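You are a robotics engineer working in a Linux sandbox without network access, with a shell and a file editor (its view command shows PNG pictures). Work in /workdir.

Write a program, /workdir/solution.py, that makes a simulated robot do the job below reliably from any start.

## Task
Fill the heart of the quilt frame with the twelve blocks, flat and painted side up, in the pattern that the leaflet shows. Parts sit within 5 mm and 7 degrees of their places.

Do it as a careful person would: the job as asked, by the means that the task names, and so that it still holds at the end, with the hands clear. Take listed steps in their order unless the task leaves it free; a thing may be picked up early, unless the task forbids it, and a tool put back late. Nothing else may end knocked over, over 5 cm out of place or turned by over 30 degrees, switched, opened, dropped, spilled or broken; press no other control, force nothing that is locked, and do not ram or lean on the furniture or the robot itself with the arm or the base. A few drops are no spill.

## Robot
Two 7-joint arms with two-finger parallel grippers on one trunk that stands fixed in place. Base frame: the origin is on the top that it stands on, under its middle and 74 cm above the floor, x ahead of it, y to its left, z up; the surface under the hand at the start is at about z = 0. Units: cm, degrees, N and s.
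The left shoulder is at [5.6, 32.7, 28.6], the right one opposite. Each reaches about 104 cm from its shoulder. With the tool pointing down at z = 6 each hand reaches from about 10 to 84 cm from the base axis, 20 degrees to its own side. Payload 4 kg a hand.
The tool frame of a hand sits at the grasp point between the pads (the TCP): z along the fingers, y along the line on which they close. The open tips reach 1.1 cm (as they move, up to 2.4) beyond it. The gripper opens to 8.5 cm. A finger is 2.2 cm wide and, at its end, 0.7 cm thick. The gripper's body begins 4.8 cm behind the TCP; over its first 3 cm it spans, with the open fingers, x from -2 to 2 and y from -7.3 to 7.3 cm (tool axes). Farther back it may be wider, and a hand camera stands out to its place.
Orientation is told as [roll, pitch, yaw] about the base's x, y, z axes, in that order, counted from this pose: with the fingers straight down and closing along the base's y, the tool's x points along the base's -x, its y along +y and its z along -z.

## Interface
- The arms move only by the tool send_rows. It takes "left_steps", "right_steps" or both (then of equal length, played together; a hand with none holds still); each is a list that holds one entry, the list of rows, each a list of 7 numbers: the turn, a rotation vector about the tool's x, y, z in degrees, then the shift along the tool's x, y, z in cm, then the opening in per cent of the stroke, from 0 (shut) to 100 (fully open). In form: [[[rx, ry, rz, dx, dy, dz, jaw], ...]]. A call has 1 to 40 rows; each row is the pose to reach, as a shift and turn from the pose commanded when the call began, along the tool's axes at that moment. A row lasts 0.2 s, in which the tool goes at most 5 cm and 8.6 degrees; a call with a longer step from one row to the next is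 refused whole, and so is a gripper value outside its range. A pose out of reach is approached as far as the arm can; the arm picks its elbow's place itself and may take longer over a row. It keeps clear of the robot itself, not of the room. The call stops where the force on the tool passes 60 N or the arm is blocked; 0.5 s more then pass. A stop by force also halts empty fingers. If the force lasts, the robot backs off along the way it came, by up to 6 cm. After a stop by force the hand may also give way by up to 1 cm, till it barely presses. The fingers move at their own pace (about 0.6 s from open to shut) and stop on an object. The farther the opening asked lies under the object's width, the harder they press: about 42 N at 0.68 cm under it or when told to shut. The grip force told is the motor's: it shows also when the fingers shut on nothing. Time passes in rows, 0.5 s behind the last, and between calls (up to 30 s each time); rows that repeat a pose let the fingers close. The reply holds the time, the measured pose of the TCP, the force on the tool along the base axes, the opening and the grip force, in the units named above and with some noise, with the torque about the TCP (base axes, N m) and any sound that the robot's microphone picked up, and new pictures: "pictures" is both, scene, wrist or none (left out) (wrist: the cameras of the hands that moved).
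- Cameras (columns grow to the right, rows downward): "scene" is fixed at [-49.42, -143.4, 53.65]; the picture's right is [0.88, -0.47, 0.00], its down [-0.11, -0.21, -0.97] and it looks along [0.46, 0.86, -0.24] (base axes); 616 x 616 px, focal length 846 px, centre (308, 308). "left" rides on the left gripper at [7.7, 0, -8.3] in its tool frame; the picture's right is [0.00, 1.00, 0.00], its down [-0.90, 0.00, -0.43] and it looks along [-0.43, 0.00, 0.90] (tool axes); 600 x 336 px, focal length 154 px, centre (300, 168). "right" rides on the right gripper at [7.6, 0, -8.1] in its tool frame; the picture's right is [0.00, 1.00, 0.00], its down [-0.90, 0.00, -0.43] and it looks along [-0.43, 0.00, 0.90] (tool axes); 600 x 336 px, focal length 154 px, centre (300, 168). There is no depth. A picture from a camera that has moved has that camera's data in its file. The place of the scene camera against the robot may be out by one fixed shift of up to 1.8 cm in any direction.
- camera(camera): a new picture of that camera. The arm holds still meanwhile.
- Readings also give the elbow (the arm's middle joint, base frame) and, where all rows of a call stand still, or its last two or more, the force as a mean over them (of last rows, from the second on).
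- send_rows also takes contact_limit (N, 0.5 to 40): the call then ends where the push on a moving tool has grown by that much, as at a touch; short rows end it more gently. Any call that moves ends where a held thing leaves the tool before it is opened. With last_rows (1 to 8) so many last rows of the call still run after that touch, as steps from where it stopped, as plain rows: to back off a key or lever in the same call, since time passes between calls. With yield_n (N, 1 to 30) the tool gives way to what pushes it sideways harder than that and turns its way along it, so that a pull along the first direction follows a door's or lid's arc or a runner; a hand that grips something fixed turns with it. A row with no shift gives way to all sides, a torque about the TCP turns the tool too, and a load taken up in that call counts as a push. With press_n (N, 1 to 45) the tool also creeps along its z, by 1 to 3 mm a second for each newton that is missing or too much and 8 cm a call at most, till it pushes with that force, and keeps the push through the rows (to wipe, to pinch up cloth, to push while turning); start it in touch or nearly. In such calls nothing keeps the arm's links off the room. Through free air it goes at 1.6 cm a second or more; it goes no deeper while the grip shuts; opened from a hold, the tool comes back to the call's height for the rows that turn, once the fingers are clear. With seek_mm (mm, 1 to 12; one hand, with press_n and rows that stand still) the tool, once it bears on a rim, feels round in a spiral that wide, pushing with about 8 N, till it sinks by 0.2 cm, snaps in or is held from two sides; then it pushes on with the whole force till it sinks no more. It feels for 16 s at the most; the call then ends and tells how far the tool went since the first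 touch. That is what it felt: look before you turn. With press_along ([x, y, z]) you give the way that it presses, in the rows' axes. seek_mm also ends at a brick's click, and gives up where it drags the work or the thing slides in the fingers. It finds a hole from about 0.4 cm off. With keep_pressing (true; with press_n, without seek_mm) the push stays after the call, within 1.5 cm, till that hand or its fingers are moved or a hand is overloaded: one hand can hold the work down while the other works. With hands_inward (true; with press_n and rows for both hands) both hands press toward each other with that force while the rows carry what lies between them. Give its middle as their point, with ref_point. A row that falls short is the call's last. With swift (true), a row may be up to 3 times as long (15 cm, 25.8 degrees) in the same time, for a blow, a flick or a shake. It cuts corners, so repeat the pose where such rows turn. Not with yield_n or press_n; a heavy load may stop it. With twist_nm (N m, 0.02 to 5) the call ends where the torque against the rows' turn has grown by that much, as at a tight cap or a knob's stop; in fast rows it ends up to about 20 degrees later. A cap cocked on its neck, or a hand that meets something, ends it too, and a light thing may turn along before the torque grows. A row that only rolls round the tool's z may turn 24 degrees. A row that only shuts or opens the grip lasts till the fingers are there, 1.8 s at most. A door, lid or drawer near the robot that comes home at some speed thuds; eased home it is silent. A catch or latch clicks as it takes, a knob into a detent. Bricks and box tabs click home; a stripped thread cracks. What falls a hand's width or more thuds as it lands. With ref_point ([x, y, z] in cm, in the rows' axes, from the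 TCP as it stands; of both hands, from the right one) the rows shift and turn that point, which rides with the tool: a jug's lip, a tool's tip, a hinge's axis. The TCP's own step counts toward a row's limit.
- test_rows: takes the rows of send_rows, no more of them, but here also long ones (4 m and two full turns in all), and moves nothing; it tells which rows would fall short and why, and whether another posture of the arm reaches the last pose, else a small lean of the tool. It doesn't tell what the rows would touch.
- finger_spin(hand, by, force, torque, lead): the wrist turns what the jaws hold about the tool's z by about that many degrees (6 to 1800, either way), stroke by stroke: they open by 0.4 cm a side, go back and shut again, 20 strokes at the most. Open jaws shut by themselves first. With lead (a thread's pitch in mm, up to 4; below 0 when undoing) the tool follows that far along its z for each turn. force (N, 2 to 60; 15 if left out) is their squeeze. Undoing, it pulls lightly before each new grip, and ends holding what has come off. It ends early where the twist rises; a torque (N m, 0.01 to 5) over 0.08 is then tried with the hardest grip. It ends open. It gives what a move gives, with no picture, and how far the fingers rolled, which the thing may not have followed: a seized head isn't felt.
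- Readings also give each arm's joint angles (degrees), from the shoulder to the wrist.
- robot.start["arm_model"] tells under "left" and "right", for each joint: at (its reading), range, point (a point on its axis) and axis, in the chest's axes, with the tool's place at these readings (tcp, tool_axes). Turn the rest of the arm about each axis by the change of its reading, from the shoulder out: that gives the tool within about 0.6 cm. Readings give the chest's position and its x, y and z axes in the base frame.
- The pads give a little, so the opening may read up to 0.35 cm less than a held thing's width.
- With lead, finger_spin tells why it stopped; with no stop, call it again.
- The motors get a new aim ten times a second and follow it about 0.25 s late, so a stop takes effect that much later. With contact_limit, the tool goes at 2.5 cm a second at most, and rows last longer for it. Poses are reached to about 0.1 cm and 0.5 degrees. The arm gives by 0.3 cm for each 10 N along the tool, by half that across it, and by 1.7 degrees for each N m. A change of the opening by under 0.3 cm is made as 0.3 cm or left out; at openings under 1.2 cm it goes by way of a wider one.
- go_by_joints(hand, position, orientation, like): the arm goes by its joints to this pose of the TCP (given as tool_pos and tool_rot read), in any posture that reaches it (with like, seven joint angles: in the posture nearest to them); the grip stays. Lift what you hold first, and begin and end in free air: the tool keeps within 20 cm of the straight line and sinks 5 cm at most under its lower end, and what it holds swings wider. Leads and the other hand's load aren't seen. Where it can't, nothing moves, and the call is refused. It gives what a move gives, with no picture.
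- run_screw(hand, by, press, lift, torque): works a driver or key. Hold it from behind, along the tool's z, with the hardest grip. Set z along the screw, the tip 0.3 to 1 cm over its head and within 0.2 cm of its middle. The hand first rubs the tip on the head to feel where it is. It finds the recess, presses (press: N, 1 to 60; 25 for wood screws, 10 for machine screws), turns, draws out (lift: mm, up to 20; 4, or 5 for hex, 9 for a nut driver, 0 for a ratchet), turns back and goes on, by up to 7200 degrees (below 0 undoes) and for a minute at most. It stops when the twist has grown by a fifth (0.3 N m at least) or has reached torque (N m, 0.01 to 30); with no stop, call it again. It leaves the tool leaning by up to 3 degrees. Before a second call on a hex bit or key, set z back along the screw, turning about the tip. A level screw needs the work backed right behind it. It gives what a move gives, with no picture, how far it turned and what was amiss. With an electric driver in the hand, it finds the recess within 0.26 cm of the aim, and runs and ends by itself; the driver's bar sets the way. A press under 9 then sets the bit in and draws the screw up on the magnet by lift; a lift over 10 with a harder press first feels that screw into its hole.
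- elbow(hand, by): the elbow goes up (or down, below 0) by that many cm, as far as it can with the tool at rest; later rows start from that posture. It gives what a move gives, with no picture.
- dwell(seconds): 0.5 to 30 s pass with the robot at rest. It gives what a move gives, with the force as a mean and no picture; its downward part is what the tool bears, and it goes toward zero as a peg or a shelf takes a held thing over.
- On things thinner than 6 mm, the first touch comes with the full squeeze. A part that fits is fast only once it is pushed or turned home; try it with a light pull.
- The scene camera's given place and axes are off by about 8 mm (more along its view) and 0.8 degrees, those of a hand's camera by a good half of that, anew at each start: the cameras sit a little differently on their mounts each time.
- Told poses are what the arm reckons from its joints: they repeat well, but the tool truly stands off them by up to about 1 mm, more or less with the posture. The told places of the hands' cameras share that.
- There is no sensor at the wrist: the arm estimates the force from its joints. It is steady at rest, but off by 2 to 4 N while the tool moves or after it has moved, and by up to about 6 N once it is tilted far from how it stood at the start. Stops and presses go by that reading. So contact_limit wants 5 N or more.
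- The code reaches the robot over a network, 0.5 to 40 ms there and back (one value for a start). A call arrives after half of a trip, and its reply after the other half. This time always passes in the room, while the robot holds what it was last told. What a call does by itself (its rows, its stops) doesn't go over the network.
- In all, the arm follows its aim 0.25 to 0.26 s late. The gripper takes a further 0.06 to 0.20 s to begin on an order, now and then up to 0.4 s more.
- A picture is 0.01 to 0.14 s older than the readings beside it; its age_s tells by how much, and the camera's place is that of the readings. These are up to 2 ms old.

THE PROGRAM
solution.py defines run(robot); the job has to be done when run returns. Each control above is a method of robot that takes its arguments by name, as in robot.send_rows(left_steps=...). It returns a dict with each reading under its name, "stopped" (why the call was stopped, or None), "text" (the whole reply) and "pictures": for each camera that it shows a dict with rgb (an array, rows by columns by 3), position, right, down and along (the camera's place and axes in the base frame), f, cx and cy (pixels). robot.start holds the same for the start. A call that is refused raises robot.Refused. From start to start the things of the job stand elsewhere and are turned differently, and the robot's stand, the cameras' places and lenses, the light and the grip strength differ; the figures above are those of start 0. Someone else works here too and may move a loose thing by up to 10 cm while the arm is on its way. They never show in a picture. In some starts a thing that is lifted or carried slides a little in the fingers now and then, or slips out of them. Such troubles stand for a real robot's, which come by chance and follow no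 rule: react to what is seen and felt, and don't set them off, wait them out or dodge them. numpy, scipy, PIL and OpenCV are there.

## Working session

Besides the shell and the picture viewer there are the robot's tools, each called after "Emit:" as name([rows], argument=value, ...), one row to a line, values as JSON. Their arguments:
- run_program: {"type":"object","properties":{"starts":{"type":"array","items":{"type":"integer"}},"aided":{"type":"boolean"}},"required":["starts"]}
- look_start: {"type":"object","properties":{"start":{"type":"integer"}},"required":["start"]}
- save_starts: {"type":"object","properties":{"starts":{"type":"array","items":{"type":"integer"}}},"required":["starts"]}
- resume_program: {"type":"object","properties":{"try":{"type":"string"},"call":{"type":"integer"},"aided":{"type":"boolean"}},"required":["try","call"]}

Start 0 reads:
time: 0.0
left_tool_pos: [42.18, 34.34, 33.96]
left_tool_rot: [0.1, -0.1, -0.1]
left_wrist_force: [0.0, 0.0, 0.0]
left_moment: [0.0, 0.0, 0.0]
left_gripper_width: 8.52
left_gripper_force: 0.0
left_joint angles: [-129.5, -44.5, -69.5, 91.4, -42.4, 103.0, -124.5]
left_elbow: [24.3, 9.29, 58.2]
right_tool_pos: [53.51, -9.37, 27.48]
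right_tool_rot: [0.0, -0.1, 0.0]
right_wrist_force: [0.0, 0.0, 0.0]
right_moment: [0.0, 0.0, 0.0]
right_gripper_width: 8.52
right_gripper_force: 0.1
right_joint angles: [9.4, 35.4, -32.4, 68.3, 18.4, 81.1, 140.4]
right_elbow: [29.9, -29.71, 63.1]
chest position: [-0.0, 0.0, 28.57]
chest axes: [[1.0, 0.0, 0.0], [0.0, 1.0, 0.0], [0.0, 0.0, 1.0]]
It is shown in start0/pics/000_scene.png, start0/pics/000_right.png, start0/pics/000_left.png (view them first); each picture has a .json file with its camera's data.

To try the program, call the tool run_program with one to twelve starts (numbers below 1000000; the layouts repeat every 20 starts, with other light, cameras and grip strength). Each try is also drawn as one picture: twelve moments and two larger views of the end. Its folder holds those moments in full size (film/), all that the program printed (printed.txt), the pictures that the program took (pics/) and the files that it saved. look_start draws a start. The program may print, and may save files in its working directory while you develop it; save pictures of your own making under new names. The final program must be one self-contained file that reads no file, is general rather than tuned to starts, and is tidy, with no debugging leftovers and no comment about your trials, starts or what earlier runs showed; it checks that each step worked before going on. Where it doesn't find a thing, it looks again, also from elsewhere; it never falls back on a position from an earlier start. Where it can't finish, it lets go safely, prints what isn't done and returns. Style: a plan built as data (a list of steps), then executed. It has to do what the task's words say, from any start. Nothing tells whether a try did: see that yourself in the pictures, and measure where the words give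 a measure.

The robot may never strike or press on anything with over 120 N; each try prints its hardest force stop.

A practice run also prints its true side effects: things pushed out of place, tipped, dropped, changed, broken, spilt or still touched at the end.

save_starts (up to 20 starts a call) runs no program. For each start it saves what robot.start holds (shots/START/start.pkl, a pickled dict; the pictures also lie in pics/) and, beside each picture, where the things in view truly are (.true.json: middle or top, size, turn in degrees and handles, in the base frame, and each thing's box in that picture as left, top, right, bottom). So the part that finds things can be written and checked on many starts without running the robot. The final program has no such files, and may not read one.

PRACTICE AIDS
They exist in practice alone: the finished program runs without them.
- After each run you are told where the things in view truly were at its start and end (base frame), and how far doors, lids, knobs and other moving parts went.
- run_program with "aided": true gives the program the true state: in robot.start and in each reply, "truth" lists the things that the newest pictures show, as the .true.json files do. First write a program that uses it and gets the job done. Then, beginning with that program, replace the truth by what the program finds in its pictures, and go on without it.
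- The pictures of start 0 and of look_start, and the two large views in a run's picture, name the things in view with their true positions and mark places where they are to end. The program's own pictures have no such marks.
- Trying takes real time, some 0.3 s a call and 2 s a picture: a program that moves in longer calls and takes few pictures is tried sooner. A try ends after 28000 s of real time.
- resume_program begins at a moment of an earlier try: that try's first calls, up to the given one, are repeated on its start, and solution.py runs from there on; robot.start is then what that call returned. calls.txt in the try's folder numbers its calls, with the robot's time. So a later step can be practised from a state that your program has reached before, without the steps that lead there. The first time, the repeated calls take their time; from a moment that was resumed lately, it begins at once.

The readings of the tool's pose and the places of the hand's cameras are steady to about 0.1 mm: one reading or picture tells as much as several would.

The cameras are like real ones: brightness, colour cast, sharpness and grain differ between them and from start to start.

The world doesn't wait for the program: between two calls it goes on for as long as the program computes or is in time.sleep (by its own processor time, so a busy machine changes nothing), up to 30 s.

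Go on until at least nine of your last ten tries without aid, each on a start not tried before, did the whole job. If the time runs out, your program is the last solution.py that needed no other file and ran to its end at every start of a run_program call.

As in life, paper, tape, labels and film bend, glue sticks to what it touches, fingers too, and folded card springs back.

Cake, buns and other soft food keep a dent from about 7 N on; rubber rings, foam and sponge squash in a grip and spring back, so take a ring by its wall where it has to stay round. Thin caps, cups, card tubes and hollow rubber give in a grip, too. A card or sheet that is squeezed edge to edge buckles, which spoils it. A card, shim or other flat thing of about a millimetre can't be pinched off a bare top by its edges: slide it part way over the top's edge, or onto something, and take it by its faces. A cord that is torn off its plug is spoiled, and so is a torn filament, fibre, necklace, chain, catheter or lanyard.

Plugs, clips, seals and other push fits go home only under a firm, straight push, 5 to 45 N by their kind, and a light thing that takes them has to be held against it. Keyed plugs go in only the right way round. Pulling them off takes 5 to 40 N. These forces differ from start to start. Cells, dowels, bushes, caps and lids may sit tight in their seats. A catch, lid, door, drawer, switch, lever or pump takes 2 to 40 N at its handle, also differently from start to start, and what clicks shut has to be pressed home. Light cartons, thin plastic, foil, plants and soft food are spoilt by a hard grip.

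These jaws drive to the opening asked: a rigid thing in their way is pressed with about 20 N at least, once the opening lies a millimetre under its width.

```bash
cd /workdir; ls -laR . | head -50; cat start0/pics/*.json; nproc; free -g; python3 -c "import cv2, numpy, scipy; print(cv2.__version__, numpy.__version__, scipy.__version__)"; python3 --version
```

```text
.:
total 16
drwxr-xr-x  4 agent agent 4096 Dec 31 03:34 .
drwxr-xr-x 22 root  root  4096 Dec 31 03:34 ..
drwxr-xr-x  2 agent agent 4096 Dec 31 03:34 pics
drwxr-xr-x  3 agent agent 4096 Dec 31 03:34 start0

./pics:
total 8
drwxr-xr-x 2 agent agent 4096 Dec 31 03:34 .
drwxr-xr-x 4 agent agent 4096 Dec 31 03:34 ..

./start0:
total 12
drwxr-xr-x 3 agent agent 4096 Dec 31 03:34 .
drwxr-xr-x 4 agent agent 4096 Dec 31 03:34 ..
drwxr-xr-x 2 agent agent 4096 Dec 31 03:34 pics

./start0/pics:
total 1092
drwxr-xr-x 2 agent agent   4096 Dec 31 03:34 .
drwxr-xr-x 3 agent agent   4096 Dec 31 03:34 ..
-rw-r--r-- 1 agent agent    191 Jan  1  1970 000_left.json
-rw-r--r-- 1 agent agent 265200 Jan  1  1970 000_left.png
-rw-r--r-- 1 agent agent    192 Jan  1  1970 000_right.json
-rw-r--r-- 1 agent agent 304694 Jan  1  1970 000_right.png
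-rw-r--r-- 1 agent agent    195 Jan  1  1970 000_scene.json
-rw-r--r-- 1 agent agent 523232 Jan  1  1970 000_scene.png
{"position": [34.43, 34.38, 42.25], "right": [0.0021, 1.0, -0.001], "down": [0.902, -0.0015, 0.4318], "along": [0.4318, -0.0018, -0.902], "f": 154.1, "cx": 300.0, "cy": 168.0, "age_s": 0.049}{"position": [45.98, -9.4, 35.69], "right": [-0.0005, 1.0, -0.002], "down": [0.9016, 0.0013, 0.4325], "along": [0.4325, -0.0015, -0.9016], "f": 154.1, "cx": 300.0, "cy": 168.0, "age_s": 0.035}{"position": [-49.42, -143.4, 53.65], "right": [0.8823, -0.4707, 0.0], "down": [-0.1144, -0.2145, -0.97], "along": [0.4566, 0.8558, -0.2431], "f": 846.2, "cx": 308.0, "cy": 308.0, "age_s": 0.065}2
               total        used        free      shared  buff/cache   available
Mem:               3           0           3           0           0           3
Swap:              0           0           0
4.12.0 2.3.5 1.16.1
Python 3.13.15
```

View /workdir/start0/pics/000_scene.png

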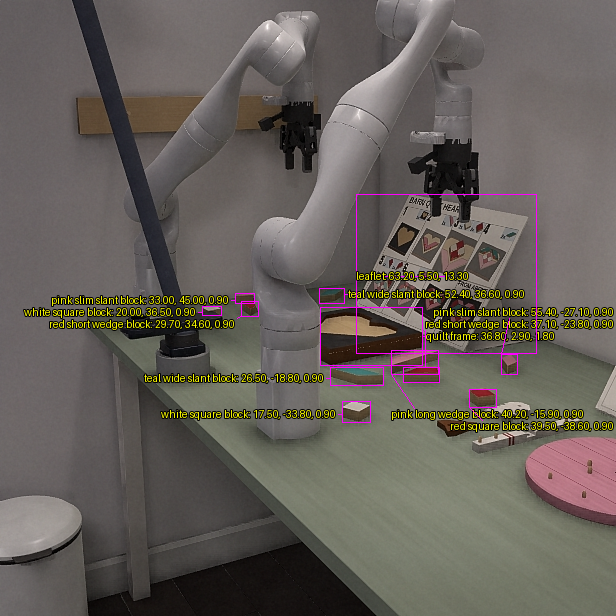

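View /workdir/start0/pics/000_right.png

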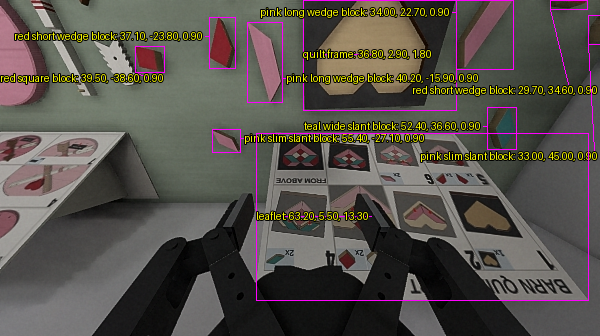

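View /workdir/start0/pics/000_left.png

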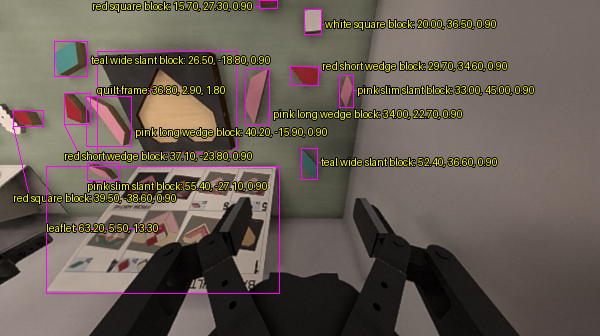

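Emit:
save_starts(starts=[0,1,2,3,4,5,6,7,8,9,10,11,12,13,14,15,16,17,18,19])

```text
shots/0: start.pkl, pics/000_scene.true.json, pics/000_right.true.json, pics/000_left.true.json
shots/1: start.pkl, pics/000_scene.true.json, pics/000_right.true.json, pics/000_left.true.json
shots/2: start.pkl, pics/000_scene.true.json, pics/000_right.true.json, pics/000_left.true.json
shots/3: start.pkl, pics/000_scene.true.json, pics/000_right.true.json, pics/000_left.true.json
shots/4: start.pkl, pics/000_scene.true.json, pics/000_right.true.json, pics/000_left.true.json
shots/5: start.pkl, pics/000_scene.true.json, pics/000_right.true.json, pics/000_left.true.json
shots/6: start.pkl, pics/000_scene.true.json, pics/000_right.true.json, pics/000_left.true.json
shots/7: start.pkl, pics/000_scene.true.json, pics/000_right.true.json, pics/000_left.true.json
shots/8: start.pkl, pics/000_scene.true.json, pics/000_right.true.json, pics/000_left.true.json
shots/9: start.pkl, pics/000_scene.true.json, pics/000_right.true.json, pics/000_left.true.json
shots/10: start.pkl, pics/000_scene.true.json, pics/000_right.true.json, pics/000_left.true.json
shots/11: start.pkl, pics/000_scene.true.json, pics/000_right.true.json, pics/000_left.true.json
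shots/12: start.pkl, pics/000_scene.true.json, pics/000_right.true.json, pics/000_left.true.json
shots/13: start.pkl, pics/000_scene.true.json, pics/000_right.true.json, pics/000_left.true.json
shots/14: start.pkl, pics/000_scene.true.json, pics/000_right.true.json, pics/000_left.true.json
shots/15: start.pkl, pics/000_scene.true.json, pics/000_right.true.json, pics/000_left.true.json
shots/16: start.pkl, pics/000_scene.true.json, pics/000_right.true.json, pics/000_left.true.json
shots/17: start.pkl, pics/000_scene.true.json, pics/000_right.true.json, pics/000_left.true.json
shots/18: start.pkl, pics/000_scene.true.json, pics/000_right.true.json, pics/000_left.true.json
shots/19: start.pkl, pics/000_scene.true.json, pics/000_right.true.json, pics/000_left.true.json
```

```bash
cd /workdir; ls shots/0 shots/0/pics; cat shots/0/pics/000_scene.true.json; echo; cat shots/0/pics/000_left.true.json; echo; python3 -c "
import pickle
d=pickle.load(open('shots/0/start.pkl','rb'))
for k,v in d.items():
    if k=='pictures':
        for c,p in v.items(): print(c,{a:(b.shape if a=='rgb' else b) for a,b in p.items()})
    else: print(k,repr(v))
"
```

```text
shots/0:
pics
start.pkl

shots/0/pics:
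000_left.json
000_left.png
000_left.true.json
000_right.json
000_right.png
000_right.true.json
000_scene.json
000_scene.png
000_scene.true.json
{"time_s": 0.0, "things": [{"name": "quilt frame", "centre": [36.8, 2.9, 1.8], "size": [24.0, 22.0, 3.5], "yaw": -88.0, "tilt": 0, "foot_top_z": [0.0, 3.5], "box": [320, 307, 422, 365]}, {"name": "pink long wedge block", "centre": [40.2, -15.9, 0.9], "size": [13.1, 3.3, 1.8], "yaw": 13.0, "tilt": 0, "foot_top_z": [0.0, 1.8], "box": [391, 350, 438, 374]}, {"name": "pink long wedge block", "centre": [34.0, 22.7, 0.9], "size": [13.1, 3.3, 1.8], "yaw": 159.0, "tilt": 0, "foot_top_z": [0.0, 1.8]}, {"name": "teal wide slant block", "centre": [52.4, 36.6, 0.9], "size": [9.7, 3.3, 1.8], "yaw": 41.0, "tilt": 0, "foot_top_z": [0.0, 1.8], "box": [319, 288, 344, 303]}, {"name": "teal wide slant block", "centre": [26.5, -18.8, 0.9], "size": [9.7, 3.3, 1.8], "yaw": -70.0, "tilt": 0, "foot_top_z": [0.0, 1.8], "box": [330, 367, 383, 385]}, {"name": "red short wedge block", "centre": [37.1, -23.8, 0.9], "size": [6.5, 3.3, 1.8], "yaw": -27.0, "tilt": 0, "foot_top_z": [0.0, 1.8], "box": [403, 367, 439, 382]}, {"name": "red short wedge block", "centre": [29.7, 34.6, 0.9], "size": [6.5, 3.3, 1.8], "yaw": -95.0, "tilt": 0, "foot_top_z": [0.0, 1.8], "box": [241, 301, 258, 316]}, {"name": "pink slim slant block", "centre": [55.4, -27.1, 0.9], "size": [6.7, 2.3, 1.8], "yaw": -117.0, "tilt": 0, "foot_top_z": [0.0, 1.8], "box": [501, 354, 517, 374]}, {"name": "pink slim slant block", "centre": [33.0, 45.0, 0.9], "size": [6.7, 2.3, 1.8], "yaw": 167.0, "tilt": 0, "foot_top_z": [0.0, 1.8], "box": [235, 293, 254, 303]}, {"name": "red square block", "centre": [15.7, 27.3, 0.9], "size": [3.3, 3.3, 1.8], "yaw": 93.0, "tilt": 0, "foot_top_z": [0.0, 1.8]}, {"name":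 "white square block", "centre": [17.5, -33.8, 0.9], "size": [3.3, 3.3, 1.8], "yaw": -64.0, "tilt": 0, "foot_top_z": [0.0, 1.8], "box": [342, 401, 370, 422]}, {"name": "white square block", "centre": [20.0, 36.5, 0.9], "size": [3.3, 3.3, 1.8], "yaw": -176.0, "tilt": 0, "foot_top_z": [0.0, 1.8], "box": [202, 306, 221, 315]}, {"name": "red square block", "centre": [39.5, -38.6, 0.9], "size": [3.3, 3.3, 1.8], "yaw": 79.0, "tilt": 0, "foot_top_z": [0.0, 1.8], "box": [469, 389, 496, 407]}, {"name": "leaflet", "centre": [63.2, 5.5, 13.3], "size": [42.0, 19.3, 26.5], "yaw": -90.0, "tilt": 0, "foot_top_z": [0.0, 26.5], "box": [356, 194, 536, 353]}]}
{"time_s": 0.0, "things": [{"name": "quilt frame", "centre": [36.8, 2.9, 1.8], "size": [24.0, 22.0, 3.5], "yaw": -88.0, "tilt": 0, "foot_top_z": [0.0, 3.5], "box": [97, 51, 236, 153]}, {"name": "pink long wedge block", "centre": [40.2, -15.9, 0.9], "size": [13.1, 3.3, 1.8], "yaw": 13.0, "tilt": 0, "foot_top_z": [0.0, 1.8], "box": [86, 96, 131, 146]}, {"name": "pink long wedge block", "centre": [34.0, 22.7, 0.9], "size": [13.1, 3.3, 1.8], "yaw": 159.0, "tilt": 0, "foot_top_z": [0.0, 1.8], "box": [245, 69, 269, 124]}, {"name": "teal wide slant block", "centre": [52.4, 36.6, 0.9], "size": [9.7, 3.3, 1.8], "yaw": 41.0, "tilt": 0, "foot_top_z": [0.0, 1.8], "box": [301, 148, 317, 179]}, {"name": "teal wide slant block", "centre": [26.5, -18.8, 0.9], "size": [9.7, 3.3, 1.8], "yaw": -70.0, "tilt": 0, "foot_top_z": [0.0, 1.8], "box": [54, 41, 87, 76]}, {"name": "red short wedge block", "centre": [37.1, -23.8, 0.9], "size": [6.5, 3.3, 1.8], "yaw": -27.0, "tilt": 0, "foot_top_z": [0.0, 1.8], "box": [64, 93, 90, 124]}, {"name": "red short wedge block", "centre": [29.7, 34.6, 0.9], "size": [6.5, 3.3, 1.8], "yaw": -95.0, "tilt": 0, "foot_top_z": [0.0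, 1.8], "box": [290, 66, 318, 85]}, {"name": "pink slim slant block", "centre": [55.4, -27.1, 0.9], "size": [6.7, 2.3, 1.8], "yaw": -117.0, "tilt": 0, "foot_top_z": [0.0, 1.8], "box": [87, 163, 118, 180]}, {"name": "pink slim slant block", "centre": [33.0, 45.0, 0.9], "size": [6.7, 2.3, 1.8], "yaw": 167.0, "tilt": 0, "foot_top_z": [0.0, 1.8], "box": [339, 75, 353, 107]}, {"name": "red square block", "centre": [15.7, 27.3, 0.9], "size": [3.3, 3.3, 1.8], "yaw": 93.0, "tilt": 0, "foot_top_z": [0.0, 1.8], "box": [259, 0, 277, 8]}, {"name": "white square block", "centre": [17.5, -33.8, 0.9], "size": [3.3, 3.3, 1.8], "yaw": -64.0, "tilt": 0, "foot_top_z": [0.0, 1.8]}, {"name": "white square block", "centre": [20.0, 36.5, 0.9], "size": [3.3, 3.3, 1.8], "yaw": -176.0, "tilt": 0, "foot_top_z": [0.0, 1.8], "box": [304, 9, 321, 34]}, {"name": "red square block", "centre": [39.5, -38.6, 0.9], "size": [3.3, 3.3, 1.8], "yaw": 79.0, "tilt": 0, "foot_top_z": [0.0, 1.8], "box": [13, 110, 43, 126]}, {"name": "leaflet", "centre": [63.2, 5.5, 13.3], "size": [42.0, 19.3, 26.5], "yaw": -90.0, "tilt": 0, "foot_top_z": [0.0, 26.5], "box": [46, 166, 279, 293]}]}
stopped None
text 'time: 0.0\nleft_tool_pos: [42.18, 34.34, 33.96]\nleft_tool_rot: [0.1, -0.1, -0.1]\nleft_wrist_force: [0.0, 0.0, 0.0]\nleft_moment: [0.0, 0.0, 0.0]\nleft_gripper_width: 8.52\nleft_gripper_force: 0.0\nleft_joint angles: [-129.5, -44.5, -69.5, 91.4, -42.4, 103.0, -124.5]\nleft_elbow: [24.3, 9.29, 58.2]\nright_tool_pos: [53.51, -9.37, 27.48]\nright_tool_rot: [0.0, -0.1, 0.0]\nright_wrist_force: [0.0, 0.0, 0.0]\nright_moment: [0.0, 0.0, 0.0]\nright_gripper_width: 8.52\nright_gripper_force: 0.1\nright_joint angles: [9.4, 35.4, -32.4, 68.3, 18.4, 81.1, 140.4]\nright_elbow: [29.9, -29.71, 63.1]\nchest position: [-0.0, 0.0, 28.57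]\nchest axes: [[1.0, 0.0, 0.0], [0.0, 1.0, 0.0], [0.0, 0.0, 1.0]]'
time 0.0
left_tool_pos [42.18, 34.34, 33.96]
left_tool_rot [0.1, -0.1, -0.1]
left_wrist_force [0.0, 0.0, 0.0]
left_moment [0.0, 0.0, 0.0]
left_gripper_width 8.52
left_gripper_force 0.0
left_joint angles [-129.5, -44.5, -69.5, 91.4, -42.4, 103.0, -124.5]
left_elbow [24.3, 9.29, 58.2]
right_tool_pos [53.51, -9.37, 27.48]
right_tool_rot [0.0, -0.1, 0.0]
right_wrist_force [0.0, 0.0, 0.0]
right_moment [0.0, 0.0, 0.0]
right_gripper_width 8.52
right_gripper_force 0.1
right_joint angles [9.4, 35.4, -32.4, 68.3, 18.4, 81.1, 140.4]
right_elbow [29.9, -29.71, 63.1]
chest position [-0.0, 0.0, 28.57]
chest axes [[1.0, 0.0, 0.0], [0.0, 1.0, 0.0], [0.0, 0.0, 1.0]]
scene {'position': array([ -49.42, -143.4 ,   53.65]), 'right': array([ 0.8823, -0.4707,  0.    ]), 'down': array([-0.1144, -0.2145, -0.97  ]), 'along': array([ 0.4566,  0.8558, -0.2431]), 'f': 846.2, 'cx': 308.0, 'cy': 308.0, 'age_s': 0.065, 'rgb': (616, 616, 3)}
right {'position': array([45.98, -9.4 , 35.69]), 'right': array([-5.e-04,  1.e+00, -2.e-03]), 'down': array([0.9016, 0.0013, 0.4325]), 'along': array([ 0.4325, -0.0015, -0.9016]), 'f': 154.1, 'cx': 300.0, 'cy': 168.0, 'age_s': 0.035, 'rgb': (336, 600, 3)}
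left {'position': array([34.43, 34.38, 42.25]), 'right': array([ 0.0021,  1.    , -0.001 ]), 'down': array([ 0.902 , -0.0015,  0.4318]), 'along': array([ 0.4318, -0.0018, -0.902 ]), 'f': 154.1, 'cx': 300.0, 'cy': 168.0, 'age_s': 0.049, 'rgb': (336, 600, 3)}
arm_model {'left': {'at': [-129.49, -44.49, -69.51, 91.44, -42.41, 103.05, -124.49], 'range': [[-175.0, 175.0], [-126.0, 126.0], [-175.0, 175.0], [2.0, 145.0], [-175.0, 175.0], [-117.0, 117.0], [-175.0, 175.0]], 'point': [[6.0, 33.0, -12.83], [5.59, 32.66, 0.0], [14.47, 20.87, 15.01], [24.29, 9.31, 29.6], [36.25, 25.83, 33.92], [42.12, 34.32, 36.33], [42.16, 34.33, 19.58]], 'axis': [[0.0, 0.0, -1.0], [-0.7718, -0.6359, 0.0], [0.4456, -0.5408, 0.7134], [-0.6951, 0.2931, 0.6564], [0.5527, 0.8018, 0.2273], [-0.8233, 0.5677, -0.0005], [0.0014, 0.0011, -1.0]], 'slides': [False, False, False, False, False, False, False], 'tcp': [42.18, 34.34, 5.38], 'tool_axes': [[-1.0, 0.0017, -0.0014], [0.0017, 1.0, 0.0011], [0.0014, 0.0011, -1.0]]}, 'right': {'at': [9.4, 35.45, -32.37, 68.25, 18.4, 81.1, 140.42], 'range': [[-175.0, 175.0], [-126.0, 126.0], [-175.0, 175.0], [2.0, 145.0], [-175.0, 175.0], [-117.0, 117.0], [-175.0, 175.0]], 'point': [[6.0, -33.0, -12.83], [6.09, -33.53, 0.0], [18.23, -32.17, 17.14], [29.9, -29.69, 34.48], [45.41, -16.07, 31.48], [53.46, -9.38, 29.86], [53.49, -9.37, 13.12]], 'axis': [[0.0, 0.0, 1.0], [-0.1634, 0.9866, 0.0], [-0.5722, -0.0947, -0.8147], [-0.5682, 0.7621, 0.3105], [-0.7613, -0.6301, 0.1532], [-0.6378, 0.7702, -0.0015], [-0.0022, 0.0002, 1.0]], 'slides': [False, False, False, False, False, False, False], 'tcp': [53.52, -9.37, -1.09], 'tool_axes': [[-1.0, -0.0008, -0.0022], [-0.0008, 1.0, -0.0002], [0.0022, -0.0002, -1.0]]}}
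```

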